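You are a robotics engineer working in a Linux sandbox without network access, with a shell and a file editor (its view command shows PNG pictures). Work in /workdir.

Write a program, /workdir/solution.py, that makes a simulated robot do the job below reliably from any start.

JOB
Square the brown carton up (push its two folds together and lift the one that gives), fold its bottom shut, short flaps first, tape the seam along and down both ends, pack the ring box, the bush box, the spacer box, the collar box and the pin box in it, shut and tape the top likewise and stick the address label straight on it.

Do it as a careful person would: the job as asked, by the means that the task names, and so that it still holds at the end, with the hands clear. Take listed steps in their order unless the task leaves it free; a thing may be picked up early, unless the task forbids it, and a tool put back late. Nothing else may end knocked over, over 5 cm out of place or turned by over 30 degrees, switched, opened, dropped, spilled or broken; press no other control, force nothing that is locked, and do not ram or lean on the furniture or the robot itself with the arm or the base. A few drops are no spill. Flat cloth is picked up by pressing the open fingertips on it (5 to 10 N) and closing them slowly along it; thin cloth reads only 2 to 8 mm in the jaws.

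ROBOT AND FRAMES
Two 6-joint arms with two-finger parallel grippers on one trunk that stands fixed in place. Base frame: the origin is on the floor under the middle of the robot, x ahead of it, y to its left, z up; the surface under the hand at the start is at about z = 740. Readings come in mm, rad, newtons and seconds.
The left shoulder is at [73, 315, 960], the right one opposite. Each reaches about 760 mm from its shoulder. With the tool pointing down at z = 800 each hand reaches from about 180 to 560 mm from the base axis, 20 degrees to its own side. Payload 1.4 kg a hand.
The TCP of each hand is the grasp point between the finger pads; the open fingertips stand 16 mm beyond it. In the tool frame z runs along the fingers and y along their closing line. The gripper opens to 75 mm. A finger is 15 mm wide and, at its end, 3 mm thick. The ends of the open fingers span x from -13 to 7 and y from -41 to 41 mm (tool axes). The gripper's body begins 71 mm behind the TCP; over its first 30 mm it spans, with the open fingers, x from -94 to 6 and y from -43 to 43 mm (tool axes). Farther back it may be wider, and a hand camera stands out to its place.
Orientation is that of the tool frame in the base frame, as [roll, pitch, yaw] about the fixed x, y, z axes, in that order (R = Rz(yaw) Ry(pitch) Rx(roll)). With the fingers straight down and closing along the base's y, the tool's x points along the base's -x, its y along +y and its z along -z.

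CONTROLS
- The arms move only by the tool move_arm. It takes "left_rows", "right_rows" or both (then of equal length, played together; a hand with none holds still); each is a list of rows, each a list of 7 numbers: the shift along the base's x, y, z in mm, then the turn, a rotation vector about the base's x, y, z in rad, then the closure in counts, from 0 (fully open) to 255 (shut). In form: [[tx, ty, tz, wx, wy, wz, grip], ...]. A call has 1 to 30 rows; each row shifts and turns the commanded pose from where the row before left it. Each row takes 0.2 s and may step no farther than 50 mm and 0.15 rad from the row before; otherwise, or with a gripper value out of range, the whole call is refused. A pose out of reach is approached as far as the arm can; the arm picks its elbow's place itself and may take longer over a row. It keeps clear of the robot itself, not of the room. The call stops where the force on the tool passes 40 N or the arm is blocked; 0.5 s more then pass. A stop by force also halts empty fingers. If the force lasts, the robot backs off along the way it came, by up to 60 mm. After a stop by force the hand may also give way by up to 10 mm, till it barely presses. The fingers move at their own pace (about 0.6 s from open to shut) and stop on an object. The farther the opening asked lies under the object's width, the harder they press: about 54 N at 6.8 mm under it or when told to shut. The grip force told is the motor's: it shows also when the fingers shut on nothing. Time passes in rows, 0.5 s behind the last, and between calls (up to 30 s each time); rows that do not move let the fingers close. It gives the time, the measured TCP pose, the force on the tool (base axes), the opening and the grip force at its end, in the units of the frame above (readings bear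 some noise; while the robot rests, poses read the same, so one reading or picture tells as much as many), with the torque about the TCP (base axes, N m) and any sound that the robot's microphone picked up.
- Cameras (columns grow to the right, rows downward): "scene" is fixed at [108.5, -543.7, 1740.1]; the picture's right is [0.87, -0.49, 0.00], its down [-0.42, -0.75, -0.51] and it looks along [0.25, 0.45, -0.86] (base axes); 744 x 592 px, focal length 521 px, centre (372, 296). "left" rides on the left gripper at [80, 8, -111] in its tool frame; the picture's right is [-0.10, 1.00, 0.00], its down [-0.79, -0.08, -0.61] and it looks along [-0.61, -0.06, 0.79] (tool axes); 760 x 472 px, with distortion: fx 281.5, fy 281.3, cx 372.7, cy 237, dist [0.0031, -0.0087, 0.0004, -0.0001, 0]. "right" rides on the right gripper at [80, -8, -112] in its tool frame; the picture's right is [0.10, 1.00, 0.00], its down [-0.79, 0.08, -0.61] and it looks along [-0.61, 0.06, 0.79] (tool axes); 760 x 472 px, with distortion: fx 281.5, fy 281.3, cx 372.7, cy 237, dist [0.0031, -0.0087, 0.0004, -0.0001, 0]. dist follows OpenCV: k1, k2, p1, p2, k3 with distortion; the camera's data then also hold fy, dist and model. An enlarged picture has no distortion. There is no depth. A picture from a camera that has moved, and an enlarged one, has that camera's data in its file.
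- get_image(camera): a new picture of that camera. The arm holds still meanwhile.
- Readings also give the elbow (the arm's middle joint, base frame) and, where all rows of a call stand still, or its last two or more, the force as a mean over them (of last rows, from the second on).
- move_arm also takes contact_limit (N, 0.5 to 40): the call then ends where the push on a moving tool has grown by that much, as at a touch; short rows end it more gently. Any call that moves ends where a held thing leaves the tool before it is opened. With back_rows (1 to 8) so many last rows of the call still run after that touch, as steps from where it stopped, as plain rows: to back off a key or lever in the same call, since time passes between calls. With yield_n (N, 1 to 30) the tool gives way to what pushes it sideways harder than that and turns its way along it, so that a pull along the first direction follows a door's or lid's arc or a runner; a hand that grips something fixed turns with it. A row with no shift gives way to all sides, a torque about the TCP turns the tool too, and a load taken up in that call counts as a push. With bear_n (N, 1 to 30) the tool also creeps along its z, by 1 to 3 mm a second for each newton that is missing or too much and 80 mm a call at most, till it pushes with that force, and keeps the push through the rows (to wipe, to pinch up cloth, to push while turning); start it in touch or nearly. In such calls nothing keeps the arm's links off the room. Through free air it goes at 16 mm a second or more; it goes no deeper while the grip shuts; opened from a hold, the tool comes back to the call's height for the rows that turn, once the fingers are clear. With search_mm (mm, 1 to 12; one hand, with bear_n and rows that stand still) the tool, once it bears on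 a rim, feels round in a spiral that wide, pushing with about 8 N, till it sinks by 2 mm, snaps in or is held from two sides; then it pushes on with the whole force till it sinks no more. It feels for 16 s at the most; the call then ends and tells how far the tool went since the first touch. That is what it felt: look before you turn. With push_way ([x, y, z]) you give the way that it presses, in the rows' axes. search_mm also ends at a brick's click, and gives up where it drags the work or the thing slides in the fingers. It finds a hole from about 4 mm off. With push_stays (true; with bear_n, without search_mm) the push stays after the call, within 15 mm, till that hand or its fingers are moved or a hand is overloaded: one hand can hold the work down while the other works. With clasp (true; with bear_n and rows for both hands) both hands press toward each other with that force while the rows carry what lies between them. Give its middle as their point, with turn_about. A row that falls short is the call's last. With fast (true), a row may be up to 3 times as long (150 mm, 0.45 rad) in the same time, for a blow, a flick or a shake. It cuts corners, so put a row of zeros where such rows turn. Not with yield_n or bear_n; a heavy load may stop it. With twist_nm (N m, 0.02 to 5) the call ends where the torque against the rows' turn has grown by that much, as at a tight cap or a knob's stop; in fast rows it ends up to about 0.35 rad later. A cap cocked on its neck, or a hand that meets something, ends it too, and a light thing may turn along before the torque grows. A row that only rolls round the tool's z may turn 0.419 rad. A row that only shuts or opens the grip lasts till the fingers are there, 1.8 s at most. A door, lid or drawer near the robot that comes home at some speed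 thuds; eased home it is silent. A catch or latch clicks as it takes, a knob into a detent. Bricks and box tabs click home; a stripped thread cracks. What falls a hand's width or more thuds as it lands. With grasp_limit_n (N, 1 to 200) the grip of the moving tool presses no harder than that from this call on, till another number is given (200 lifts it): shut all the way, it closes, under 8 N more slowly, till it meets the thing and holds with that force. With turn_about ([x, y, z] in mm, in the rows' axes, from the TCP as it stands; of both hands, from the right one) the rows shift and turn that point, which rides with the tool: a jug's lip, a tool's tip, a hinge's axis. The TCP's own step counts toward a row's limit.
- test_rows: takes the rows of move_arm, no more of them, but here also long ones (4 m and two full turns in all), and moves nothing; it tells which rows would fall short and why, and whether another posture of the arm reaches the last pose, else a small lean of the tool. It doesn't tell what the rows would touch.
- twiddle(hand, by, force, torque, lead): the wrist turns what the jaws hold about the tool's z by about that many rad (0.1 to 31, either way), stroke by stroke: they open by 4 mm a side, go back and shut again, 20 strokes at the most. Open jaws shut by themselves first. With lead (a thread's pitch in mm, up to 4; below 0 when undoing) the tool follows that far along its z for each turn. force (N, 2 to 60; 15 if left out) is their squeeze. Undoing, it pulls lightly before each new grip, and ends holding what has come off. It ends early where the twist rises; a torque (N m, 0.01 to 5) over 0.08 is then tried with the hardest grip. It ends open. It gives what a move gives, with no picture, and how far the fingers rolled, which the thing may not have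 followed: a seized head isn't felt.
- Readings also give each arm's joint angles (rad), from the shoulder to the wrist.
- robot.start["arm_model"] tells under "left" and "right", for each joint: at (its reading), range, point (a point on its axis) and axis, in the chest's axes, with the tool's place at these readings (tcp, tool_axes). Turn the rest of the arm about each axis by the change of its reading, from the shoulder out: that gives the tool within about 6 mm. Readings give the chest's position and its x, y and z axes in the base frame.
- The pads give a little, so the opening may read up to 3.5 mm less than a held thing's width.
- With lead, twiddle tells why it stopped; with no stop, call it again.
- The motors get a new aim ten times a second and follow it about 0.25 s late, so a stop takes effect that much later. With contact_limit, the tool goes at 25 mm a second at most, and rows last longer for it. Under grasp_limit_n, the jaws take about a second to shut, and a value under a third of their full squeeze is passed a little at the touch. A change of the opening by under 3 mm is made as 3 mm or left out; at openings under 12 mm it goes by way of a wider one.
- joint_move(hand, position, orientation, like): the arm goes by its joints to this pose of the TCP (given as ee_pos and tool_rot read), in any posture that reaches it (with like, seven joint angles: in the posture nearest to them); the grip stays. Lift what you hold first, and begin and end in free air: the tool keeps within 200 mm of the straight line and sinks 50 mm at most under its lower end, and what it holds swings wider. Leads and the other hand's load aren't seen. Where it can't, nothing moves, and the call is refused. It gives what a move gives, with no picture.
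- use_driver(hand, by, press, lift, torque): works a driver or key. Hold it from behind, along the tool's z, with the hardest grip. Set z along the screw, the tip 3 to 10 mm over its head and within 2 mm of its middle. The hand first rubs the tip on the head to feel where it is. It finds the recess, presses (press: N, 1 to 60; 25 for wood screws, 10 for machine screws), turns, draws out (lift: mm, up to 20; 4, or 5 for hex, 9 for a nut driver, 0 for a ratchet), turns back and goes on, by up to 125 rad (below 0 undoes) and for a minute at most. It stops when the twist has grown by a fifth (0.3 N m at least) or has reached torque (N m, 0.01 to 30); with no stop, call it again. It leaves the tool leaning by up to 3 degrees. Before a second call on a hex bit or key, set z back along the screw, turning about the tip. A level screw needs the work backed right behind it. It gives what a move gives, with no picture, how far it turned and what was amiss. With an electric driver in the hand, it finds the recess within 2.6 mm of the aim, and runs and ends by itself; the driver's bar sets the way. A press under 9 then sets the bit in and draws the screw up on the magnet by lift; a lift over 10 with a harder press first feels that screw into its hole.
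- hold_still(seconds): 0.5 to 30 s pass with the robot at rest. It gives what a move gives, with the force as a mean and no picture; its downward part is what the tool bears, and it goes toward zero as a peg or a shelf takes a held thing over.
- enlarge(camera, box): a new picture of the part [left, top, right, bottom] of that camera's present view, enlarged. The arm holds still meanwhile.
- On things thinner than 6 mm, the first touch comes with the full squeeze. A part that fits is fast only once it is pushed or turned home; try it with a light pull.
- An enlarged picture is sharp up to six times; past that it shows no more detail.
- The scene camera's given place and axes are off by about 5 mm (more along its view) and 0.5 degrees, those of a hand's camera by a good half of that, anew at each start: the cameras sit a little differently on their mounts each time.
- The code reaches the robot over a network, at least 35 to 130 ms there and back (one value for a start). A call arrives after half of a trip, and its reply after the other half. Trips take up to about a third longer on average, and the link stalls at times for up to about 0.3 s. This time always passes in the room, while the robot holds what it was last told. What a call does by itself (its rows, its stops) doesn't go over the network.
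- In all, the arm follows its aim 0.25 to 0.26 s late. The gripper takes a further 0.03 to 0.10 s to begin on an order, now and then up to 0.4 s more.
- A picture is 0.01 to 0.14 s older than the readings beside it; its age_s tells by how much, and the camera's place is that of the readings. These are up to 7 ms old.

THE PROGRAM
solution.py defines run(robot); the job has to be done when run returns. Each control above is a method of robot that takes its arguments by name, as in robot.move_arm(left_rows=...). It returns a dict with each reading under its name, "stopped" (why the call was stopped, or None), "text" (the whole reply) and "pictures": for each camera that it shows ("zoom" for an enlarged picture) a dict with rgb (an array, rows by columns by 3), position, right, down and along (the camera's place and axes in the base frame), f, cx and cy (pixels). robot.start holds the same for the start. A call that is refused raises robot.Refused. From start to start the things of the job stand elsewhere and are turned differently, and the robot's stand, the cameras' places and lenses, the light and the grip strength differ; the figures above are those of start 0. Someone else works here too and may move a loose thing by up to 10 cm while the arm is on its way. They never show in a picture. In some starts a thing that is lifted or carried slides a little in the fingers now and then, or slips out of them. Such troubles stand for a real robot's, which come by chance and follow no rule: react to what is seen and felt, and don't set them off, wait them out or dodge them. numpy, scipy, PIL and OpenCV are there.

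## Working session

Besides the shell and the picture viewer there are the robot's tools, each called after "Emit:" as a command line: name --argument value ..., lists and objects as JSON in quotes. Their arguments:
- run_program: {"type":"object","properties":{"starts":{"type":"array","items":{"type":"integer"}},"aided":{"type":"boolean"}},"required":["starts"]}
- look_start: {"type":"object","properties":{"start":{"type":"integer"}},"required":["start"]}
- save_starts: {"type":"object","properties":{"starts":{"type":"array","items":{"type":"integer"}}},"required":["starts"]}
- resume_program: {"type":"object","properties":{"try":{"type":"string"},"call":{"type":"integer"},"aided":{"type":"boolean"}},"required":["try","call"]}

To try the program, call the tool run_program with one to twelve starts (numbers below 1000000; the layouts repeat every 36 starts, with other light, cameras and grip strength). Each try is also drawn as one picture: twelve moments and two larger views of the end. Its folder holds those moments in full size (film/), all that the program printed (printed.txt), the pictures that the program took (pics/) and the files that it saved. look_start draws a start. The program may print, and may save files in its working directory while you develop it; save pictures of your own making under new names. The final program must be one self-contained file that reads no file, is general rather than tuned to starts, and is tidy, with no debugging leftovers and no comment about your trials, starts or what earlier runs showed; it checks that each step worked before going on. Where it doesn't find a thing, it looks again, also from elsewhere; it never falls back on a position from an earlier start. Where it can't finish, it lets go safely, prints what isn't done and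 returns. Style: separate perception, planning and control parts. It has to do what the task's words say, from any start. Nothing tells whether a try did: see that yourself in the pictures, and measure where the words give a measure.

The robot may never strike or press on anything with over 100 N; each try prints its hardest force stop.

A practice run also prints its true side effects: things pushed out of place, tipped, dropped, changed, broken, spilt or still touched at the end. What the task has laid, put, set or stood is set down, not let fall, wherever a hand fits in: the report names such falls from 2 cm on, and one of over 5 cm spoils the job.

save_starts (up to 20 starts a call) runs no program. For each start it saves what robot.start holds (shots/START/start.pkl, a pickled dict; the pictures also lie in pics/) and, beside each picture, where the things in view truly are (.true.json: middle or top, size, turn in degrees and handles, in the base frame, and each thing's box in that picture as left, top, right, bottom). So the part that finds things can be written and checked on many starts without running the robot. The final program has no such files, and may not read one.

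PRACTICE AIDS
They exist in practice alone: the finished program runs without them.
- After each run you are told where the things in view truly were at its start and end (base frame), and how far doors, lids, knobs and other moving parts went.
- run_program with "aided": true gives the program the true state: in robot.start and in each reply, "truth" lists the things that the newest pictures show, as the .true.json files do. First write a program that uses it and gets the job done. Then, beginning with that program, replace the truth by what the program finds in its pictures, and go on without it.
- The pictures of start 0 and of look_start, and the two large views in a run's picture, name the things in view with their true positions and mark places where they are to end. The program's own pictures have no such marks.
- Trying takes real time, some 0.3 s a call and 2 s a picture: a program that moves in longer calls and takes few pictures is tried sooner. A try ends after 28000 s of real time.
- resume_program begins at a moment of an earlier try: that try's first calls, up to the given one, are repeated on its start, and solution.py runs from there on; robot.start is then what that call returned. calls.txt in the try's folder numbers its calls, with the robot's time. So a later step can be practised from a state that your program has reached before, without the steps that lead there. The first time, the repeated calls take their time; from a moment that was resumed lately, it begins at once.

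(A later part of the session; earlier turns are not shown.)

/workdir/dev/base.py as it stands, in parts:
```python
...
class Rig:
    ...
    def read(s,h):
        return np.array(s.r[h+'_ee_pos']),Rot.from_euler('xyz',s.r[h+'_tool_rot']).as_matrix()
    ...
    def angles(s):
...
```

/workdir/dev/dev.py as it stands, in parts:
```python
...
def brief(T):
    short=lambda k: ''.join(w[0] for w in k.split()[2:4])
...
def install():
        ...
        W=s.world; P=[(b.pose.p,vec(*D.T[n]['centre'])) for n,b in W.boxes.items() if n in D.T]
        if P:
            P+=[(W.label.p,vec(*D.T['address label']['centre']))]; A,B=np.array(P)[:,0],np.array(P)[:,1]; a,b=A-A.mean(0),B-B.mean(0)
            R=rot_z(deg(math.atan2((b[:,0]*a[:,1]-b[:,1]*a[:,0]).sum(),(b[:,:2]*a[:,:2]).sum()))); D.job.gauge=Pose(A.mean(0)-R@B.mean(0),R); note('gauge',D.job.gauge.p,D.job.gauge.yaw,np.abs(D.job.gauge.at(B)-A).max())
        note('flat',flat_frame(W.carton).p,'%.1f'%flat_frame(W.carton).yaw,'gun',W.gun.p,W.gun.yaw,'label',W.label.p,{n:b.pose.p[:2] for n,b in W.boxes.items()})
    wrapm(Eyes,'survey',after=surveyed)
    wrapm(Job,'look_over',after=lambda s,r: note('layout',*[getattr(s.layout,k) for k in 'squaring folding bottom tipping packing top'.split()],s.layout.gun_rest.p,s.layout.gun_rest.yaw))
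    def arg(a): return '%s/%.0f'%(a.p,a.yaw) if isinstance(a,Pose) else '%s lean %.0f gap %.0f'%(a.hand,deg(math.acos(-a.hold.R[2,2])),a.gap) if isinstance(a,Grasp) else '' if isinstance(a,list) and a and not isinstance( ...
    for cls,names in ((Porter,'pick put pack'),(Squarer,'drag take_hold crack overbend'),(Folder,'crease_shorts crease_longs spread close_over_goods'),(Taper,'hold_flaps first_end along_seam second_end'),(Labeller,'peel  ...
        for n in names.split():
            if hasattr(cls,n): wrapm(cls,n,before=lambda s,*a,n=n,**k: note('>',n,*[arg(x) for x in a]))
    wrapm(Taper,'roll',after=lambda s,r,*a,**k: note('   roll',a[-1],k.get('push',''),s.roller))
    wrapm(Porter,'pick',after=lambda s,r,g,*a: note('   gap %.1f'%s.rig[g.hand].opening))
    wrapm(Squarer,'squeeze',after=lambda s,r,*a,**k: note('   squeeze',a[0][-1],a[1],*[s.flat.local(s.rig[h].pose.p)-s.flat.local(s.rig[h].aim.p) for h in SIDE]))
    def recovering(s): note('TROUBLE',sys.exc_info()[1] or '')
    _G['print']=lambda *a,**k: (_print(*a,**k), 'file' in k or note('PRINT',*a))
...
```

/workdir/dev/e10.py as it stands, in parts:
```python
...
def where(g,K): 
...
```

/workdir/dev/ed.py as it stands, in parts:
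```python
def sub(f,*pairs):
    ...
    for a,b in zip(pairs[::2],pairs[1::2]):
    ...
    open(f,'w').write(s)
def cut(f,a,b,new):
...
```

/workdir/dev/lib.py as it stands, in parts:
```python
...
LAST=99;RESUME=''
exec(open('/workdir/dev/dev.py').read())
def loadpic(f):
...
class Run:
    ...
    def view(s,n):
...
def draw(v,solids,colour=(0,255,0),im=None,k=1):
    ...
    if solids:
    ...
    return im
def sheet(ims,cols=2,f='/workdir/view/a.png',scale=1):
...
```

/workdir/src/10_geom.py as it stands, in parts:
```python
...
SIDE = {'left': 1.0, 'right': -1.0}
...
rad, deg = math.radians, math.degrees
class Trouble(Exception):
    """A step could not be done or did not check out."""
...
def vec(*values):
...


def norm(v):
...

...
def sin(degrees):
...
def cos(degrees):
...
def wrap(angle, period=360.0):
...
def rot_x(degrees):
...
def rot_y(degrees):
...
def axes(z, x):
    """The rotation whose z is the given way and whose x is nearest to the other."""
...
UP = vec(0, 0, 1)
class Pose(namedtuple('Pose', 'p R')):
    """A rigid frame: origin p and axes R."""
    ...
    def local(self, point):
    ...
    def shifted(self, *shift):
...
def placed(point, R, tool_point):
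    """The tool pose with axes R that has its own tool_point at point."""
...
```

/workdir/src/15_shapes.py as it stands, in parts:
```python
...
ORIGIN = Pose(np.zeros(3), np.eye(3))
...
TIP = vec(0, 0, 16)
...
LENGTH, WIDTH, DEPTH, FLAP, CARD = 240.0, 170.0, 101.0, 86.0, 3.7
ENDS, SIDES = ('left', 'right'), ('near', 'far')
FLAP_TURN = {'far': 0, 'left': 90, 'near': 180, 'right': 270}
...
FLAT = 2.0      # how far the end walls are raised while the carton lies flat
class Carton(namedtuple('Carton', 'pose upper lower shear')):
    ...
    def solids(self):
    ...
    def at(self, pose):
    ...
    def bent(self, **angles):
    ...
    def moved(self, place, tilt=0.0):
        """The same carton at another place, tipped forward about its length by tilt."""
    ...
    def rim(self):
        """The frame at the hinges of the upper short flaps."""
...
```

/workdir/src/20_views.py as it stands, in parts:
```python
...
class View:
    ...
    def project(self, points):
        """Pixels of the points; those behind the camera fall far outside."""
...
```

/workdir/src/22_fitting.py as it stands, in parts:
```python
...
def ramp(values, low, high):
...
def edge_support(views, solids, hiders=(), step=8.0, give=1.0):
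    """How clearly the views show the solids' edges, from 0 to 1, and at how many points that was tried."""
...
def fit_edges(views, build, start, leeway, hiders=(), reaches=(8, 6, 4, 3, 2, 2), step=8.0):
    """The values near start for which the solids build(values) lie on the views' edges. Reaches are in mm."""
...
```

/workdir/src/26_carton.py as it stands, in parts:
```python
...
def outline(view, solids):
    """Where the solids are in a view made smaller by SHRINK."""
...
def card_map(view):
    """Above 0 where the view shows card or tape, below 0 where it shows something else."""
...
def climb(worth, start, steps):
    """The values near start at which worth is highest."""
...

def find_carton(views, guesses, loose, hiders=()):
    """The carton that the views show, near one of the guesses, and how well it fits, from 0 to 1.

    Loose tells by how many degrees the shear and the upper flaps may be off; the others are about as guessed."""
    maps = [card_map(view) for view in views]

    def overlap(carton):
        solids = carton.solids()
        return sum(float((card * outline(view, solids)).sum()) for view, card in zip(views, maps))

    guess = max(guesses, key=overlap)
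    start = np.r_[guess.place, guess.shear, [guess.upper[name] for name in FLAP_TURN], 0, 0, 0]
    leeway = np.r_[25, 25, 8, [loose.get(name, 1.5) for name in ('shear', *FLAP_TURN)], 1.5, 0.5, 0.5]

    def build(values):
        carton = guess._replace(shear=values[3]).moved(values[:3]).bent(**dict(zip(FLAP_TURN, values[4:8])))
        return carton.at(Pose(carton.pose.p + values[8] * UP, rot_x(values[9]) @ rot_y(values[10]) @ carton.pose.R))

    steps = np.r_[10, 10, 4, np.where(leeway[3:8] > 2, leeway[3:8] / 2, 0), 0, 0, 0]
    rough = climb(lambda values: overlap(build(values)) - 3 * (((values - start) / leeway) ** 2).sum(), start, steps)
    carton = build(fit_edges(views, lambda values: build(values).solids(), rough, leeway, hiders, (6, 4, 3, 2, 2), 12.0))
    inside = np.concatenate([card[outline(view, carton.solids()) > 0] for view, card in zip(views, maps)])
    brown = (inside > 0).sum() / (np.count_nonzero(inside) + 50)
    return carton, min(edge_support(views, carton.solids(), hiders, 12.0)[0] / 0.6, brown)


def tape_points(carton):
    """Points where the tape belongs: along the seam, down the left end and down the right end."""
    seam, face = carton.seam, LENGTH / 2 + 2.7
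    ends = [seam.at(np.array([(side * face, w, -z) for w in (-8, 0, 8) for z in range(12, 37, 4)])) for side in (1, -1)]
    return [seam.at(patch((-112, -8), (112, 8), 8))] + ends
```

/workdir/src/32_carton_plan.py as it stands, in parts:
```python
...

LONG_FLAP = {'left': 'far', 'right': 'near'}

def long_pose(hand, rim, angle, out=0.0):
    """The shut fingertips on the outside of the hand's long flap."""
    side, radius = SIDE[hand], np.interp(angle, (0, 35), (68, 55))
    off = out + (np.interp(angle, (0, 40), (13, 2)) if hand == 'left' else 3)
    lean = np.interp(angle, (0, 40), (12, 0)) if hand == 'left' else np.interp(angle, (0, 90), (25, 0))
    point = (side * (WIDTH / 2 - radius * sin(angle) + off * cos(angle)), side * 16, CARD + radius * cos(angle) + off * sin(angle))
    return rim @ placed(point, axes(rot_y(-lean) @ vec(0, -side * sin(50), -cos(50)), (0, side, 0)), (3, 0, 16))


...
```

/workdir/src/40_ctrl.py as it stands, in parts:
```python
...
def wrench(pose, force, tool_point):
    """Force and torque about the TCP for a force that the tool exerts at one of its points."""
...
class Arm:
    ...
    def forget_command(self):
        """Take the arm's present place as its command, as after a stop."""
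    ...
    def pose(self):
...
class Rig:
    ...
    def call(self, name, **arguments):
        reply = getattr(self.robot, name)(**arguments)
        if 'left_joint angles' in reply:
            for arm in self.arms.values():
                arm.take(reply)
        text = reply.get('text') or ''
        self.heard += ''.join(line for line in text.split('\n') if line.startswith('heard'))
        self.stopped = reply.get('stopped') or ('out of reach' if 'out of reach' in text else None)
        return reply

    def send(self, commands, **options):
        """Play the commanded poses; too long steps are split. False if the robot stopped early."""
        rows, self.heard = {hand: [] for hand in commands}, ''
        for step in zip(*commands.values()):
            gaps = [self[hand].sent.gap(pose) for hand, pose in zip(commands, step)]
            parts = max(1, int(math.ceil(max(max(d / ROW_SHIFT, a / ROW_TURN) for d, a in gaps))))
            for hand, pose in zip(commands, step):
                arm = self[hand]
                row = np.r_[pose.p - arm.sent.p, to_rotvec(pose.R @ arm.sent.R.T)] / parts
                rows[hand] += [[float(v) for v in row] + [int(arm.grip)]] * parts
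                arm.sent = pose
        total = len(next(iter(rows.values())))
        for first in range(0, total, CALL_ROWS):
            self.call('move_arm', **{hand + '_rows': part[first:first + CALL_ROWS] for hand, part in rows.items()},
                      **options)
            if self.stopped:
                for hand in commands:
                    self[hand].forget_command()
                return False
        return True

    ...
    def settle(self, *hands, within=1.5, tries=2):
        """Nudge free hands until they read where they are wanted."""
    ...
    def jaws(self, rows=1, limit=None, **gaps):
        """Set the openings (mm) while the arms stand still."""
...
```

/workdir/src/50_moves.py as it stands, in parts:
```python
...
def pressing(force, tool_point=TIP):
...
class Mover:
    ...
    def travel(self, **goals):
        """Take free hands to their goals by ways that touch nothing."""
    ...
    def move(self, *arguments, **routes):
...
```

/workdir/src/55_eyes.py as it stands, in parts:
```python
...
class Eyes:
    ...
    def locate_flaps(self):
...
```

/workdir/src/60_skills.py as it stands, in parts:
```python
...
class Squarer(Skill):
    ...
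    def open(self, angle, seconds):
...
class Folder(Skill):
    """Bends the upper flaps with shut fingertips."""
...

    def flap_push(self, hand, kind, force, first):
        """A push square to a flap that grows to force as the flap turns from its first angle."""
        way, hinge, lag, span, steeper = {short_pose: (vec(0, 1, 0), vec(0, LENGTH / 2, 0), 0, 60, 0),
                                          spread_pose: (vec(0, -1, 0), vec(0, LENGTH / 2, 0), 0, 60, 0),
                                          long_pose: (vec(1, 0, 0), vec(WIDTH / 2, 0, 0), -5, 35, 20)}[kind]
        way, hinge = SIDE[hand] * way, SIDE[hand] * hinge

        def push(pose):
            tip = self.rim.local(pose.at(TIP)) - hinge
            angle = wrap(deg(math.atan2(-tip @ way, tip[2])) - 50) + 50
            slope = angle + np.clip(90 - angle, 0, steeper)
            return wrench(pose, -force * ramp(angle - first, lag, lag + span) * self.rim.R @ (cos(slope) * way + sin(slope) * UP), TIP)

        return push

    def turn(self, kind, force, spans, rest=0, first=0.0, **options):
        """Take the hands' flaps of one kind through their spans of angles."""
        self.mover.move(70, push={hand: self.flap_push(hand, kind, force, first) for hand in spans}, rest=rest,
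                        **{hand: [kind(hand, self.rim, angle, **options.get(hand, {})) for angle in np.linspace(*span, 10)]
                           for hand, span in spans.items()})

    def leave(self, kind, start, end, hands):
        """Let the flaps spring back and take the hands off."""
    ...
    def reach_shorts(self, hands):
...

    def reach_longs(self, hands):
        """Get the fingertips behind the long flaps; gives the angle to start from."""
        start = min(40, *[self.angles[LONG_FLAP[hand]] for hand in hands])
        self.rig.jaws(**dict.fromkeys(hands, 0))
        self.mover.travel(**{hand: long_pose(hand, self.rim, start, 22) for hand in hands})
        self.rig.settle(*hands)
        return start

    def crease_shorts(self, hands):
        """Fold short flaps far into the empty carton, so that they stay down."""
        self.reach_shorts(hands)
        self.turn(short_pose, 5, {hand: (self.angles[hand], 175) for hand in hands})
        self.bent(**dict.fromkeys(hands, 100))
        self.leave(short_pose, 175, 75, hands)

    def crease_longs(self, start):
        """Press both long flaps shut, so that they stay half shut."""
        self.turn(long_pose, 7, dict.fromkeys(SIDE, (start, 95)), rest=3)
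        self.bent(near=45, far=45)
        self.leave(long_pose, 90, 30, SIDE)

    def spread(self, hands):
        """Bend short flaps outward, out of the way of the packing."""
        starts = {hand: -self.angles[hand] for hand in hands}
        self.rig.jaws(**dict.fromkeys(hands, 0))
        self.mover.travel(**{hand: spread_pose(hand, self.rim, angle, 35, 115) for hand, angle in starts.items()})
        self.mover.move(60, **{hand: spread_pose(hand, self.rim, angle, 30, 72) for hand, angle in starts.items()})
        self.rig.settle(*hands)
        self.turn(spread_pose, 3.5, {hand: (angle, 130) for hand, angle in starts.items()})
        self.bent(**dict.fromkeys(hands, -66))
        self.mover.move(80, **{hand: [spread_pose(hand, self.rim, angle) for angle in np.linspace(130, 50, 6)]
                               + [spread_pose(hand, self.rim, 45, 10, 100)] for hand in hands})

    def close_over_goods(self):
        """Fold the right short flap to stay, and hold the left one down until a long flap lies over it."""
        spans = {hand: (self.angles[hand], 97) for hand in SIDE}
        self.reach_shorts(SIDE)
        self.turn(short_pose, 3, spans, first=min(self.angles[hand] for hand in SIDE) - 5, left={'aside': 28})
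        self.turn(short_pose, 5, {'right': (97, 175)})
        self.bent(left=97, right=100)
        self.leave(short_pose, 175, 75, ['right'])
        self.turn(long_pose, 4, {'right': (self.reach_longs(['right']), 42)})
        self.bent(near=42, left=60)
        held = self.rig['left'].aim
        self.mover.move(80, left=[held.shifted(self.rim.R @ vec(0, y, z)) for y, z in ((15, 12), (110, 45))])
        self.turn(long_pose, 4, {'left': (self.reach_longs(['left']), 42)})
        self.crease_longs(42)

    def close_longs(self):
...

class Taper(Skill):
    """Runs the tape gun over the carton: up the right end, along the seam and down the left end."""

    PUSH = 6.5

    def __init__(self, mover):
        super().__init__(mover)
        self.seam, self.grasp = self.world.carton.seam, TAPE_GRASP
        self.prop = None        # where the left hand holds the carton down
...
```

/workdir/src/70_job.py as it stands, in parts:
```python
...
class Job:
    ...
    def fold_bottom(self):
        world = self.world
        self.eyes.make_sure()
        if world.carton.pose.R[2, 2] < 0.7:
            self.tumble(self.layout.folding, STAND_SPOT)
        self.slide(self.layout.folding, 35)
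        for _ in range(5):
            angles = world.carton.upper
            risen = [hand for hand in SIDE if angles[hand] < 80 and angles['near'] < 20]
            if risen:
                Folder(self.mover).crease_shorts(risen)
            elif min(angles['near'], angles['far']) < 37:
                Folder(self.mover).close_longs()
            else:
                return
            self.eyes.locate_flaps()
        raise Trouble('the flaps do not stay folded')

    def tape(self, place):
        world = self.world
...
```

View /workdir/runs/067_start1/film.png

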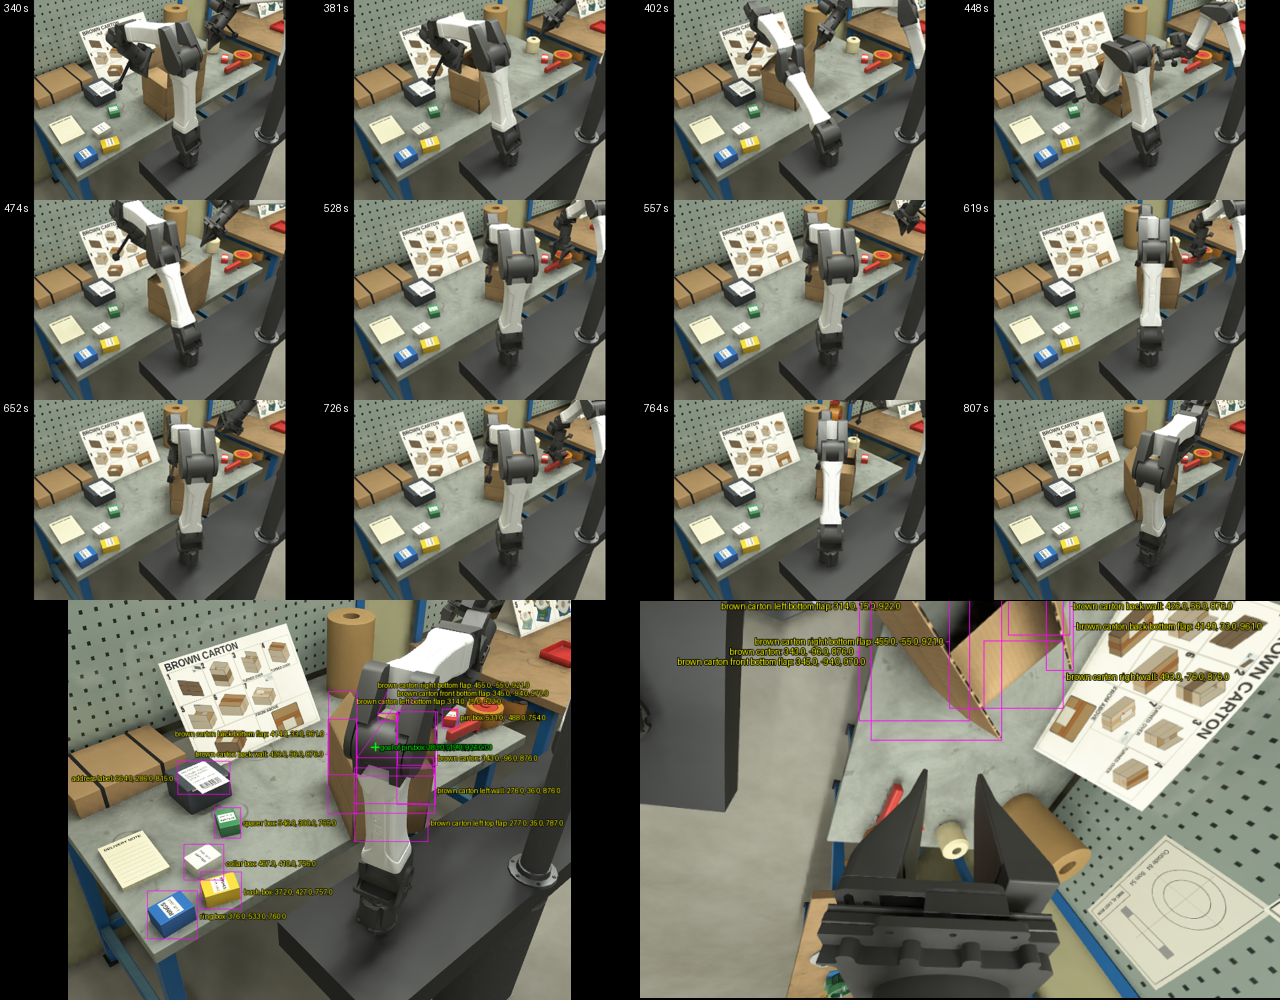

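```bash
cd /workdir; cat > /tmp/e.py <<'EOF'
exec(open('/workdir/dev/ed.py').read())
sub('40', '''                for hand in commands:
                    self[hand].forget_command()
''', '''                for arm in self.arms.values():
                    arm.forget_command()
''')
sub('32', '''LONG_FLAP = {''', '''def rim_pose(rim, z):
    """The shut left fingers across the top of the left end wall, out of the near flap's way."""
    return rim @ placed((40, LENGTH / 2, z), axes((0, -sin(62), -cos(62)), (0, 1, 0)), (6, 0, 4))


LONG_FLAP = {''',
"np.interp(angle, (0, 35), (68, 55))", "np.interp(angle, (0, 45), (68, 58))")
cut('60', "    def flap_push(", "    def turn(", '''    def flap_push(self, hand, kind, force, first):
        """A push square to a flap that grows to force as the flap turns from its first angle."""
        way, hinge = {short_pose: (vec(0, 1, 0), vec(0, LENGTH / 2, 0)), spread_pose: (vec(0, -1, 0), vec(0, LENGTH / 2, 0)),
                      long_pose: (vec(1, 0, 0), vec(WIDTH / 2, 0, 0))}[kind]
        way, hinge = SIDE[hand] * way, SIDE[hand] * hinge
        span = 90 if kind is long_pose else 60

        def push(pose):
            tip = self.rim.local(pose.at(TIP)) - hinge
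            angle = wrap(deg(math.atan2(-tip @ way, tip[2])) - 50) + 50
            return wrench(pose, -force * ramp(angle - first, 0, span) * self.rim.R @ (cos(angle) * way + sin(angle) * UP), TIP)

        return push

''')
cut('60', "    def reach_longs(", "    def crease_shorts(", '')
cut('60', "    def crease_longs(", "    def spread(", '''    def shut_long(self, hand):
        """Press the hand's long flap shut and keep it so."""
        start = min(40, self.angles[LONG_FLAP[hand]])
        self.mover.travel(**{hand: long_pose(hand, self.rim, start, 22)})
        self.rig.settle(hand)
        self.turn(long_pose, 8, {hand: (start, 95)}, rest=2)
        self.bent(**{LONG_FLAP[hand]: 90})

    def hold_rim(self):
        """Hold the carton down at its left end."""
        self.rig.jaws(left=0, right=0)
        self.mover.travel(left=rim_pose(self.rim, 22), right=long_pose('right', self.rim, min(40, self.angles['near']), 22))
        self.rig.settle('left')
        self.mover.move(40, left=rim_pose(self.rim, 5))
        self.mover.move(40, push={'left': pressing(-10 * UP)}, rest=2, left=rim_pose(self.rim, 1))

    def crease_longs(self):
        """Press both long flaps shut, so that they stay half shut. The left hand holds on until the right one does."""
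        self.shut_long('right')
        self.bent(left=97)
        held = self.rig['left'].aim
        self.mover.move(80, left=[held.shifted(self.rim.R @ vec(0, y, z)) for y, z in ((5, 22), (held_out(held, self.rim), 50))])
        self.shut_long('left')
        self.bent(near=45, far=45)
        self.leave(long_pose, 90, 30, SIDE)

'''.replace('held_out(held, self.rim)', '60'))
cut('60', "    def close_over_goods(", "class Taper(", '''    def shut_over_goods(self):
        """Fold the right short flap to stay, and keep the left one down, which the goods do not let fold so far."""
        spans = {hand: (self.angles[hand], 97) for hand in SIDE}
        self.reach_shorts(SIDE)
        self.turn(short_pose, 3, spans, first=min(self.angles[hand] for hand in SIDE) - 5, left={'aside': 32})
        self.turn(short_pose, 5, {'right': (97, 175)})
        self.bent(left=97, right=100)
        self.leave(short_pose, 175, 75, ['right'])


''')
sub('70', '''                Folder(self.mover).close_longs()
            else:
                return
            self.eyes.locate_flaps()
        raise Trouble('the flaps do not stay folded')

    def tape''', '''                folder.hold_rim()
                folder.crease_longs()
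            else:
                return
            self.eyes.locate_flaps()
        raise Trouble('the flaps do not stay folded')

    def tape''',
'''            angles = world.carton.upper
            risen''', '''            angles, folder = world.carton.upper, Folder(self.mover)
            risen''', "Folder(self.mover).crease_shorts(risen)", "folder.crease_shorts(SIDE)",
'''            angles = world.carton.upper
            if max(angles['near'], angles['far']) < 20:
                Folder(self.mover).close_over_goods()
            elif min(angles['near'], angles['far']) < 37:
                Folder(self.mover).close_longs()
            else:
                return
''', '''            angles, folder = world.carton.upper, Folder(self.mover)
            if min(angles['near'], angles['far']) >= 37:
                return
            folder.shut_over_goods() if max(angles['near'], angles['far']) < 20 else folder.hold_rim()
            folder.crease_longs()
''')
sub('dev/dev.py', "crease_shorts crease_longs spread close_over_goods", "crease_shorts hold_rim shut_long spread shut_over_goods")
EOF
python3 /tmp/e.py; cat > /tmp/bench.py <<'EOF'
exec(open('/workdir/dev/lib.py').read())
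import pickle
# collect carton fits with truth
def collect(name):
    R=Run(name); out=[]
    for ns,guesses,loose,_,c,fit in R.fits:
        T={}
        for n in ns: T.update(R.truths.get(n,{}))
        job=R.job(ns[0]); out.append((name,ns,guesses,loose,c,fit,T))
    return out
for name in sys.argv[1:]:
    for name,ns,g,loose,c,fit,T in collect(name):
        if 'near' in loose or c.pose.R[2,2]>0.7:
            print(name[4:],ns[-1],len(ns),'L' if 'near' in loose else '-',' '.join('%s=%.0f'%(k[0],c.upper[k]) for k in('left','right','near','far')),'%.2f |'%fit,brief({k:t for k,t in T.items() if 'bottom' in k}))
EOF
python3 /tmp/bench.py 063_start6 063_start0 063_start13 063_start1 063_start8 063_start20 | head -70
```

```text
start6 197 2 - l=-0 r=-0 n=1 f=-0 0.97 | bb=0 fb=1 lb=2 rb=0
start6 208 2 L l=94 r=94 n=2 f=-18 0.96 | bb=0 fb=1 lb=93 rb=93
start6 220 2 L l=95 r=96 n=12 f=10 0.40 | bb=29 fb=15 lb=93 rb=93
start6 224 4 L l=95 r=93 n=17 f=35 0.97 | bb=29 fb=15 lb=93 rb=93
start6 235 2 L l=97 r=95 n=46 f=51 0.94 | bb=49 fb=48 lb=93 rb=93
start6 250 2 - l=97 r=95 n=47 f=50 0.94 | bb=49 fb=48 lb=93 rb=93
start0 175 2 - l=1 r=0 n=0 f=-0 0.92 | fb=1 lb=2 rb=0
start0 185 2 L l=95 r=92 n=-0 f=-11 0.96 | bb=-1 fb=-1 lb=93 rb=93
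start0 195 2 L l=96 r=93 n=44 f=28 0.90 | bb=27 fb=20 lb=93 rb=92
start0 206 2 L l=95 r=93 n=22 f=21 0.83 | bb=27 fb=22 lb=93 rb=92
start0 217 2 L l=94 r=95 n=21 f=29 0.96 | bb=29 fb=22 lb=92 rb=92
start0 228 2 L l=94 r=95 n=27 f=48 0.97 | bb=49 fb=26 lb=92 rb=92
start0 232 2 L l=94 r=95 n=27 f=46 0.97 | bb=49 fb=26 lb=92 rb=92
start0 247 2 - l=94 r=94 n=26 f=47 0.94 | bb=49 fb=26 lb=92 rb=92
start0 258 2 L l=95 r=93 n=25 f=43 0.50 | bb=46 fb=28 lb=92 rb=92
start0 262 4 L l=93 r=93 n=29 f=46 0.97 | bb=46 fb=28 lb=92 rb=92
start0 273 2 L l=94 r=92 n=27 f=54 0.96 | bb=52 fb=26 lb=92 rb=92
start0 284 2 L l=96 r=59 n=26 f=55 0.57 | bb=50 fb=28 lb=92 rb=92
start0 288 4 L l=94 r=92 n=30 f=49 0.96 | bb=50 fb=28 lb=92 rb=92
start0 299 2 L l=94 r=92 n=31 f=54 0.95 | bb=53 fb=28 lb=92 rb=92
start0 310 2 L l=94 r=92 n=30 f=55 0.94 | bb=53 fb=28 lb=92 rb=92
start0 314 2 L l=94 r=92 n=30 f=46 0.96 | bb=53 fb=28 lb=92 rb=92
start0 329 2 - l=94 r=93 n=30 f=46 0.95 | bb=53 fb=28 lb=92 rb=92
start0 340 2 L l=96 r=93 n=25 f=49 0.49 | bb=50 fb=28 lb=92 rb=92
start0 344 4 L l=92 r=92 n=26 f=50 0.96 | bb=50 fb=28 lb=92 rb=92
start0 355 2 L l=96 r=96 n=28 f=55 0.96 | bb=53 fb=25 lb=92 rb=92
start0 366 2 L l=97 r=96 n=27 f=-2 0.53 | bb=52 fb=28 lb=92 rb=92
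start0 370 4 L l=94 r=92 n=28 f=39 0.96 | bb=52 fb=28 lb=92 rb=92
start0 381 2 L l=94 r=88 n=31 f=53 0.94 | bb=53 fb=28 lb=92 rb=92
start0 392 2 L l=94 r=87 n=24 f=27 0.81 | bb=50 fb=24 lb=92 rb=92
start0 396 2 L l=94 r=89 n=28 f=53 0.95 | bb=50 fb=24 lb=92 rb=92
start1 185 2 - l=0 r=-1 n=0 f=-1 0.97 | bb=-0 fb=1 lb=-0 rb=0
start1 194 2 L l=94 r=103 n=-1 f=-1 0.96 | bb=-2 fb=-1 lb=93 rb=94
start1 205 2 L l=96 r=109 n=18 f=23 0.66 | bb=30 fb=20 lb=93 rb=94
start1 216 2 L l=94 r=108 n=42 f=40 0.73 | bb=44 fb=42 lb=93 rb=94
start1 230 2 - l=93 r=108 n=42 f=40 0.94 | bb=44 fb=42 lb=93 rb=94
start20 235 2 - l=1 r=0 n=0 f=-0 0.94 | fb=1 lb=2 rb=2
start20 253 2 L l=-2 r=-1 n=1 f=0 0.95 | bb=-1 fb=-1 lb=110 rb=110
start20 264 2 L l=112 r=99 n=-2 f=-2 0.96 | bb=-1 fb=-1 lb=112 rb=112
start20 275 2 L l=110 r=100 n=37 f=27 0.62 | bb=34 fb=36 lb=103 rb=103
start20 286 2 L l=110 r=104 n=39 f=39 0.96 | bb=41 fb=40 lb=103 rb=103
start20 299 2 - l=110 r=104 n=39 f=39 0.85 | bb=41 fb=40 lb=102 rb=103
```

```bash
cd /workdir; cat > dev/cbench.py <<'EOF'
exec(open('/workdir/dev/lib.py').read())
def cases(names):
    for name in names:
        R=Run(name); g=getattr(R.last,'gauge',ORIGIN); seen=[]
        for ns,guesses,loose,_,c,fit in R.fits:
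            T={}
            for n in ns: T.update(R.truths.get(n,{}))
            if len(ns)!=2 or abs(c.pose.R[2,2])<0.7 or 'brown carton' not in T or 'brown carton back wall' not in T: continue
            end='bottom' if c.pose.p[2]>850 else 'top'
            m=dict(left='left',right='right',near='front',far='back') if end=='bottom' else dict(left='left',right='right',near='back',far='front')
            if any('brown carton %s %s flap'%(v,end) not in T for v in m.values()): continue
            A={k:T['brown carton %s %s flap'%(v,end)]['now'] for k,v in m.items()}
            p=g.at((vec(*T['brown carton']['centre'])+T['brown carton back wall']['centre'])/2); yaw=wrap(T['brown carton']['yaw']+90+g.yaw,180)
            true=guesses[0]._replace(shear=0).moved(vec(p[0],p[1],yaw)).bent(**A)
            key=np.r_[true.place,list(A.values())]
            if any(norm(key-k)<6 for k in seen): continue
            seen.append(key); yield name,ns,[R.view(n) for n in ns],true,R.job(ns[0]).world.solids('carton')
def bench(names,trials=2,big=1.0,show=True):
    rng=np.random.default_rng(1); res=[]; t0=time.process_time()
    for name,ns,V,true,H in cases(names):
        for k in range(trials):
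            A={n:a+big*rng.choice([0,1,1])*rng.uniform(-40,40) for n,a in true.upper.items()}
            guess=true.moved(true.place+big*rng.uniform(-1,1,3)*(30,30,8)).bent(**A)
            c,fit=find_carton(V,[guess],dict(shear=3,**dict.fromkeys(FLAP_TURN,16)),H)
            e=c.place-true.place; ea=vec(*[c.upper[n]-true.upper[n] for n in('left','right','near','far')])
            ok=norm(e[:2])<11 and abs(e[2])<3.5; oka=np.abs(ea[2:]).max()<8 and (np.abs(ea[:2]).max()<20 or min(true.upper['near'],true.upper['far'])>25)
            res.append((ok,oka,fit))
            if show and not(ok and oka and fit>0.8): print(name[2:],ns,e,ea,'true',vec(*[true.upper[n] for n in('left','right','near','far')]),'%.2f'%fit)
    r=np.array(res); print('n',len(r),'place ok',r[:,0].mean(),'all ok',(r[:,0]*r[:,1]).mean(),'bad accepted(0.8)',((r[:,0]*r[:,1]==0)&(r[:,2]>0.8)).sum(),'good rejected',((r[:,0]*r[:,1]==1)&(r[:,2]<=0.8)).sum(),'cpu %.1f'%((time.process_time()-t0)/len(r)))
ALL=['063_start6','063_start0','063_start1','063_start20','067_start1']
EOF
cat > /tmp/b.py <<'EOF'
exec(open('/workdir/dev/cbench.py').read()); bench(ALL,show=False)
EOF
time python3 /tmp/b.py
```

```text
n 64 place ok 0.90625 all ok 0.40625 bad accepted(0.8) 34 good rejected 0 cpu 0.3
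real	0m17.781s
user	0m17.784s
sys	0m0.335s
```

```bash
cd /workdir; cat > /tmp/e.py <<'EOF'
exec(open('/workdir/dev/ed.py').read())
cut('26', "def find_carton(", "def tape_points(", '''def find_carton(views, guesses, loose, hiders=()):
    """The carton that the views show, near one of the guesses, and how well it fits, from 0 to 1.

    Loose tells by how many degrees the shear and the upper flaps may be off; the others are about as guessed."""
    maps = [card_map(view) for view in views]

    def overlap(carton):
        solids = carton.solids()
        return sum(float((card * outline(view, solids)).sum()) for view, card in zip(views, maps))

    guess = max(guesses, key=overlap)
    start = np.r_[guess.place, guess.shear, [guess.upper[name] for name in FLAP_TURN], 0, 0, 0]
    leeway = np.r_[25, 25, 8, [loose.get(name, 1.5) for name in ('shear', *FLAP_TURN)], 1.5, 0.5, 0.5]

    def build(values):
        carton = guess._replace(shear=max(values[3], FLAT - 90)).moved(values[:3]).bent(**dict(zip(FLAP_TURN, values[4:8])))
        return carton.at(Pose(carton.pose.p + values[8] * UP, rot_x(values[9]) @ rot_y(values[10]) @ carton.pose.R))

    def refined(values):
        return fit_edges(views, lambda values: build(values).solids(), values, leeway, hiders, (6, 4, 3, 2, 2), 12.0)

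    def evidence(values):
        carton = build(values)
        support, count = edge_support(views, carton.solids(), hiders, 16.0, 2.0)
        return (support - 0.5) * count + 0.04 * overlap(carton) - 0.03 * np.abs(values - start)[4:8].sum()

    def scanned(values):
        """The same with each loose flap at the angle that the views bear out best."""
        for index, name in sorted(enumerate(FLAP_TURN, 4), key=lambda flap: flap[1] in ENDS):
            if name in loose:
                angles = np.r_[values[index], np.arange(-80, 125, 6) if name in ENDS else np.arange(-20, 96, 5)]
                values = max((np.r_[values[:index], angle, values[index + 1:]] for angle in angles), key=evidence)
        return values

    steps = np.r_[10, 10, 4, np.where(leeway[3:8] > 2, leeway[3:8] / 2, 0), 0, 0, 0]
    values = refined(climb(lambda values: overlap(build(values)) - 3 * (((values - start) / leeway) ** 2).sum(), start, steps))
    for _ in range(3):
        trial = scanned(values)
        if np.array_equal(trial, values):
            break
        values = refined(trial)
    carton = build(values)
    inside = np.concatenate([card[outline(view, carton.solids()) > 0] for view, card in zip(views, maps)])
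    brown = (inside > 0).sum() / (np.count_nonzero(inside) + 50)
    return carton, min(edge_support(views, carton.solids(), hiders, 12.0)[0] / 0.7, brown)


''')
EOF
python3 /tmp/e.py; sed -i 's/show=False/show=True/' /tmp/b.py; time python3 /tmp/b.py
```

```text
3_start6 [234, 235] [ 7.2 -7.  -1. ] [-13.   -9.4  17.    3. ] true [92.9 92.6 48.2 48.9] 0.91
3_start6 [249, 250] [6.6 0.2 1.5] [-6.4  2.5 14.1  3. ] true [92.7 92.6 48.1 48.7] 0.91
3_start6 [249, 250] [6.9 0.3 1.6] [-6.3  2.6 13.9  4.7] true [92.7 92.6 48.1 48.7] 0.93
3_start0 [205, 206] [1.7 0.2 0.3] [  1.5 -64.    1.7  -7.4] true [92.6 92.4 21.9 27.4] 0.91
3_start0 [205, 206] [1.9 0.4 0.4] [  1.5  18.5   1.7 -13.7] true [92.6 92.4 21.9 27.4] 0.86
3_start0 [227, 228] [ 1.7 12.6  7.2] [ 0.5 16.5  4.2  2.2] true [92.5 92.3 25.6 49.1] 0.77
3_start0 [283, 284] [ 4.9 -5.3 -0.1] [ 2.1 18.6 -9.2  0.3] true [92.3 92.2 28.1 50. ] 0.88
3_start0 [391, 392] [-0.1 -4.9 -1.5] [  1.4 -98.1   0.1  -1. ] true [92.  91.9 23.8 49.8] 0.82
3_start0 [391, 392] [ 1.3 -0.4 -0.2] [  2.  -17.8 -16.2   3.1] true [92.  91.9 23.8 49.8] 0.91
3_start1 [204, 205] [8.3 6.6 5.7] [-11.8   3.7   1.9   9. ] true [93.3 93.7 19.7 30.4] 0.85
7_start1 [215, 216] [ 1.3 -1.8  0.4] [-25.7  -1.1  -2.5   1.6] true [93.8 93.7  5.  37.8] 0.96
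7_start1 [215, 216] [-0.4 -0.3 -1.3] [-25.4  -0.1  -0.5   2.1] true [93.8 93.7  5.  37.8] 0.96
7_start1 [226, 227] [ 0.3 -0.1  0.1] [  1.4 -63.9  -2.6  -2.6] true [93.4 93.7  4.  37.8] 0.92
7_start1 [237, 238] [-13.1  -5.5  -8.4] [   1.5 -106.     7.6   59. ] true [93.4 93.6  3.9 31.3] 0.71
7_start1 [237, 238] [-13.4  -1.1  -8.3] [  0.3 -14.8  -0.3  65.1] true [93.4 93.6  3.9 31.3] 0.66
7_start1 [275, 276] [2.9 2.3 1. ] [ -0.1  -1.  -14.5   2. ] true [93.2 94.6  3.5 42.3] 0.94
7_start1 [275, 276] [2.2 1.  0.3] [  1.    0.1 -21.2   0. ] true [93.2 94.6  3.5 42.3] 0.92
7_start1 [372, 373] [ 2.5  3.4 -0.1] [ 1.  24.3 -0.1  0.7] true [92.6 93.   4.6 33.2] 0.89
7_start1 [372, 373] [2.2 3.1 0.1] [ 1.2 24.9  0.7  3.8] true [92.6 93.   4.6 33.2] 0.88
7_start1 [384, 385] [0.9 4.5 0.3] [-2.4 23.9  2.4 -1.6] true [92.6 93.   4.6 35.7] 0.97
7_start1 [480, 481] [ 1.2  7.3 -2.1] [-1.5 25.7  1.3 -1.9] true [92.2 93.1  4.4 32.4] 0.88
n 64 place ok 0.9375 all ok 0.671875 bad accepted(0.8) 18 good rejected 0 cpu 7.4
real	7m58.615s
user	7m54.234s
sys	0m0.515s
```

```bash
cd /workdir; cat > /tmp/b2.py <<'EOF'
exec(open('/workdir/dev/cbench.py').read())
ims=[]
want={('063_start6',234),('067_start1',275),('063_start0',391)}
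for name,ns,V,true,H in cases(['063_start6','067_start1','063_start0']):
    if (name,ns[0]) in want:
        for v in V:
            c=v.project(true.pose.p+30*UP).astype(int); im=draw(v,true.solids(),k=2); x,y=np.clip(c[0]*2-300,0,920),np.clip(c[1]*2-240,0,464); ims.append(im[y:y+480,x:x+600])
sheet(ims,2,scale=0.85)
EOF
python3 /tmp/b2.py
```

```text
(no output)
```

View /workdir/view/a.png

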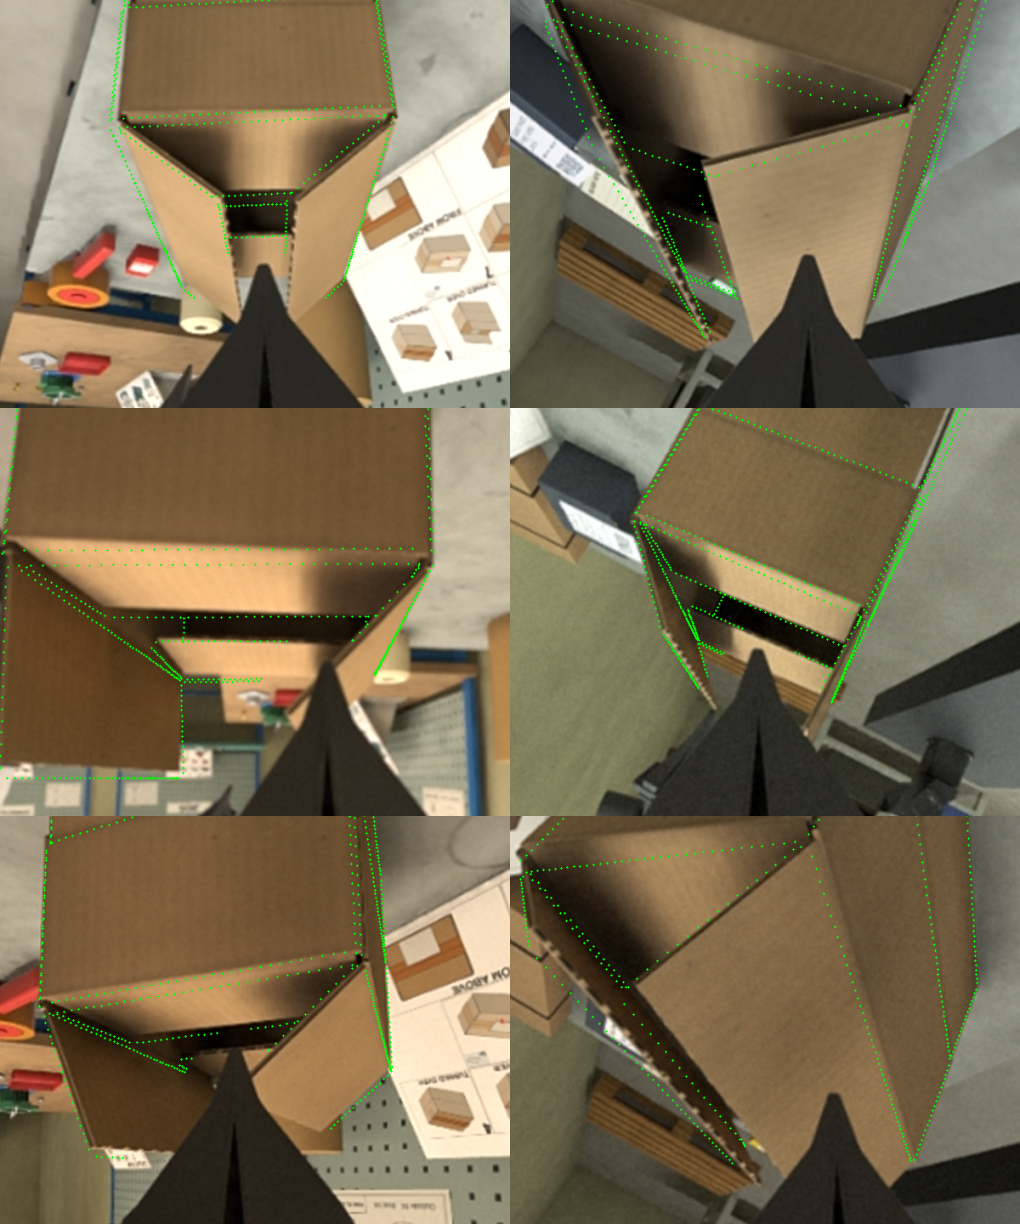

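```bash
cd /workdir; sed -n 1,75p src/20_views.py; sed -n 60,143p src/24_things.py
```

```text
# =============================================================================
# Perception: pictures, and where the hand cameras truly are
# =============================================================================

GRIPPER_OUTLINE = np.array([[130, 472], [130, 322], [620, 322], [620, 472]])      # its body, in pixels


class View:
    """An undistorted picture of a hand's camera."""

    def __init__(self, hand, picture, read, bend, gap):
        self.hand, self.gap = hand, gap
        self.read, self.bend = read, bend       # joint readings, and the joints' known give
        self.f, self.centre = picture['f'], vec(picture['cx'], picture['cy']) - 0.5
        lens = np.array([[self.f, 0, self.centre[0]], [0, picture.get('fy', self.f), self.centre[1]], [0, 0, 1]])
        pinhole = np.array([[self.f, 0, self.centre[0]], [0, self.f, self.centre[1]], [0, 0, 1]])
        rgb = np.asarray(picture['rgb'], np.uint8)
        maps = cv2.initUndistortRectifyMap(lens, vec(*picture.get('dist', [0] * 5)), None, pinhole,
                                           rgb.shape[1::-1], cv2.CV_32FC1)
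        self.rgb = cv2.remap(rgb, *maps, cv2.INTER_CUBIC, borderMode=cv2.BORDER_REPLICATE)
        self.pose = Pose(vec(*picture['position']), axes(picture['along'], picture['right']))
        self.mount = tool_pose(hand, read).inverse() @ self.pose
        self.usable = np.zeros(rgb.shape[:2], np.uint8)
        self.usable[3:-3, 3:-3] = 1
        cv2.fillPoly(self.usable, [GRIPPER_OUTLINE], 0)
        for finger in finger_points(gap):
            outline = cv2.convexHull(np.int32(self.project(tool_pose(hand, read).at(finger))))
            cv2.fillPoly(self.usable, [outline], 0)
            cv2.polylines(self.usable, [outline], True, 0, 16)
        self.tints = self.shades = None
        self.arms = []      # the other arm, which may stand in the way

    def project(self, points):
        """Pixels of the points; those behind the camera fall far outside."""
        local = self.pose.local(points)
        depth = local[..., 2:]
        return np.where(depth > 5, self.centre + self.f * local[..., :2] / np.maximum(depth, 5), -1e4)

    def rays(self, pixels):
        flat = (np.asarray(pixels, float) - self.centre) / self.f
        return np.concatenate([flat, np.ones_like(flat[..., :1])], axis=-1) @ self.pose.R.T

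    def on_level(self, pixels, z):
        rays = self.rays(pixels)
        return self.pose.p + rays * (z - self.pose.p[2]) / np.minimum(rays[..., 2:], -1e-6)

    def shows(self, pixels):
        return sample(self.usable, pixels, cv2.INTER_NEAREST) > 0


def sample(image, pixels, how=cv2.INTER_LINEAR):
    """The image's values at pixels given in an array of any shape; 0 outside."""
    flat = np.asarray(pixels, np.float32).reshape(-1, 2)
    padded = np.zeros((-(-max(len(flat), 1) // 1024) * 1024, 2), np.float32)
    padded[:len(flat)] = flat
    values = cv2.remap(image, padded.reshape(-1, 1024, 2), None, how)
    return values.reshape((-1,) + image.shape[2:])[:len(flat)].reshape(np.shape(pixels)[:-1] + image.shape[2:])


def features(view):
    """Places (on the plane at unit depth) and descriptors of the view's features."""
    grey = cv2.cvtColor(view.rgb, cv2.COLOR_RGB2GRAY)
    grey = cv2.convertScaleAbs(grey, alpha=230.0 / max(np.percentile(grey, 99), 60))
    points, codes = cv2.SIFT_create(2000, contrastThreshold=0.014).detectAndCompute(grey, view.usable)
    if not points:
        return np.zeros((0, 2)), np.zeros((0, 128), np.float32)
    places = (np.array([point.pt for point in points]) - 0.25 - view.centre) / view.f
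    return places, np.sqrt(codes / (codes.sum(axis=1, keepdims=True) + 1e-6))


def matches(first, second):
    """Index pairs of the features that two views have in common."""
    if min(len(first[0]), len(second[0])) < 12:
               (top - 10, 'red', 0.4, patch((-54, -4), (54, 4)))]

    def build(place):
        gun = flat_pose(*place, TABLE + GUN_HEIGHT)
        return gun_solids(gun)[:2] + [drum(gun, GUN_ROLL, 36, 27)]

    place = found(views, pattern, build, yaws, region)
    return None if place is None else flat_pose(*place, TABLE + GUN_HEIGHT)


def find_label(views, region=BENCH):
    """The frame of the label on its feeder, x away from its free end."""
    sides = patch((-25, 44), (75, 54))
    pattern = [(LABEL_HEIGHT, 'white', 0.8, patch((-52, -34), (52, 34))),
               (LABEL_HEIGHT, 'dark', 0.5, np.vstack([sides, sides * (1, -1, 1), patch((63, -50), (80, 50))]))]
    place = found(views, pattern, lambda place: [Block(flat_pose(*place, LABEL_HEIGHT), LABEL_HALF)],
                  np.arange(-90, 90, 4.0), region)
    return None if place is None else flat_pose(*place, LABEL_HEIGHT)


def table_edge(views, hiders, middle, way, length, reach):
    """The line (a point, and its yaw) near middle and about along way where the table's colour ends most clearly."""
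    across = np.cross(UP, way)
    steps, offsets = np.arange(-length / 2, length / 2, 8.0), np.arange(-reach - 50, reach + 51, 2.0)
    points = middle + steps[:, None, None] * way + offsets[:, None] * across
    total, count = 0, 1.0
    for view in views:
        pixels = view.project(points)
        shown = view.shows(pixels) & ~hidden(view.pose.p, points, view.arms + hiders)
        tints, both = sample(view.tints, pixels) * (2, 2, 1), (shown[:, 4:] & shown[:, :-4])[..., None]
        total, count = total + both * np.clip(tints[:, 4:] - tints[:, :-4], -0.15, 0.15), count + both
    change, rows = total / count, np.arange(len(steps))[:, None]
    columns = np.flatnonzero(np.abs(offsets[2:-2]) <= reach)
    options = []
    for turn in np.arange(-4, 4.1, 0.2):
        line = change[rows, columns + np.rint(steps * sin(turn) / 2).astype(int)[:, None]]
        parts = sum(np.linalg.norm(part.sum(axis=0), axis=-1) ** 0.5 for part in np.array_split(line, 6))
        options.append((parts.max(), offsets[2:-2][columns[parts.argmax()]], turn))
    _, offset, turn = max(options)
    return middle + offset * across, turn


def find_table(views, known):
    """The table's top as a thin block."""
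    hiders = [solid._replace(half=solid.half + 8) for solid in known + STAND if isinstance(solid, Block)]
    front, yaw = table_edge(views, hiders, vec(240, 0, TABLE), vec(0, 1, 0), 1040, 140)
    frame = Pose(front, rot_z(yaw))
    left, right = (frame.local(table_edge(views, hiders, frame.at(190, y, 0), frame.R[:, 0], 340, 120)[0])[1]
                   for y in (600, -600))
    return block(frame, (0, right, -30), (900, left, 0))


def on_table(table, points):
    """How far within the table's edges the points lie."""
    return (table.half - np.abs(table.pose.local(points)))[..., :2].min(axis=-1)


def find_relief(views, sights, table, known):
    """Whatever else stands on the table: as high as no bare table and no feature is seen through it."""
    corner, cell = vec(100, -760, TABLE), 8.0
    grid = level_grid(corner, (940, 760), TABLE, cell)
    suspect = (colour_at(views, grid, 'table') < 0.25) & (on_table(table, grid) > 12)
    for solid in known:
        suspect &= solid.distance(grid + (0, 0, solid.pose.p[2] - TABLE)) > 24
    standing = ndimage.binary_opening(suspect, np.ones((3, 3)))
    heights, (parts, count) = np.zeros(standing.shape), ndimage.label(standing)
    areas = np.bincount(parts[standing], minlength=count + 1)
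    standing &= areas[parts] > 25
    bare = [cv2.erode(np.uint8(likeness(view.tints, 'table') * (view.tints[..., 2] < 0.12) > 0.7) & view.usable, np.ones((7, 7)))
            for view in views]
    for level in (12, 24, 40, 56, 72, 88, 104, 128, 160, 200, 250, 320):
        heights[standing] = level
        points = grid[standing] + level * UP
        standing[standing] = sum(sample(mask, view.project(points), cv2.INTER_NEAREST) * ~hidden(view.pose.p, points, view.arms)
                                 for view, mask in zip(views, bare)) < 2
        standing &= ((np.bincount(parts[standing], minlength=count + 1) > 0.6 * areas) | (areas > 400))[parts]
    eyes, points = sights
    line = (points + np.linspace(0.01, 0.6, 70)[:, None, None] * (eyes - points) - corner).reshape(-1, 3)
    index = np.rint(line[:, :2] / cell).astype(int)
    inside = ((index >= 0) & (index < heights.shape)).all(axis=1)
    ceiling = np.full(heights.shape, np.inf)
    np.minimum.at(ceiling, tuple(index[inside].T), line[inside, 2])
    heights = np.minimum(heights, np.maximum(ndimage.grey_closing(ndimage.minimum_filter(ceiling, 3), 6) + cell, 12))
    return Relief(corner, cell, ndimage.grey_dilation(ndimage.grey_opening(heights, 3), footprint=ndimage.generate_binary_structure(2, 1)))
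```

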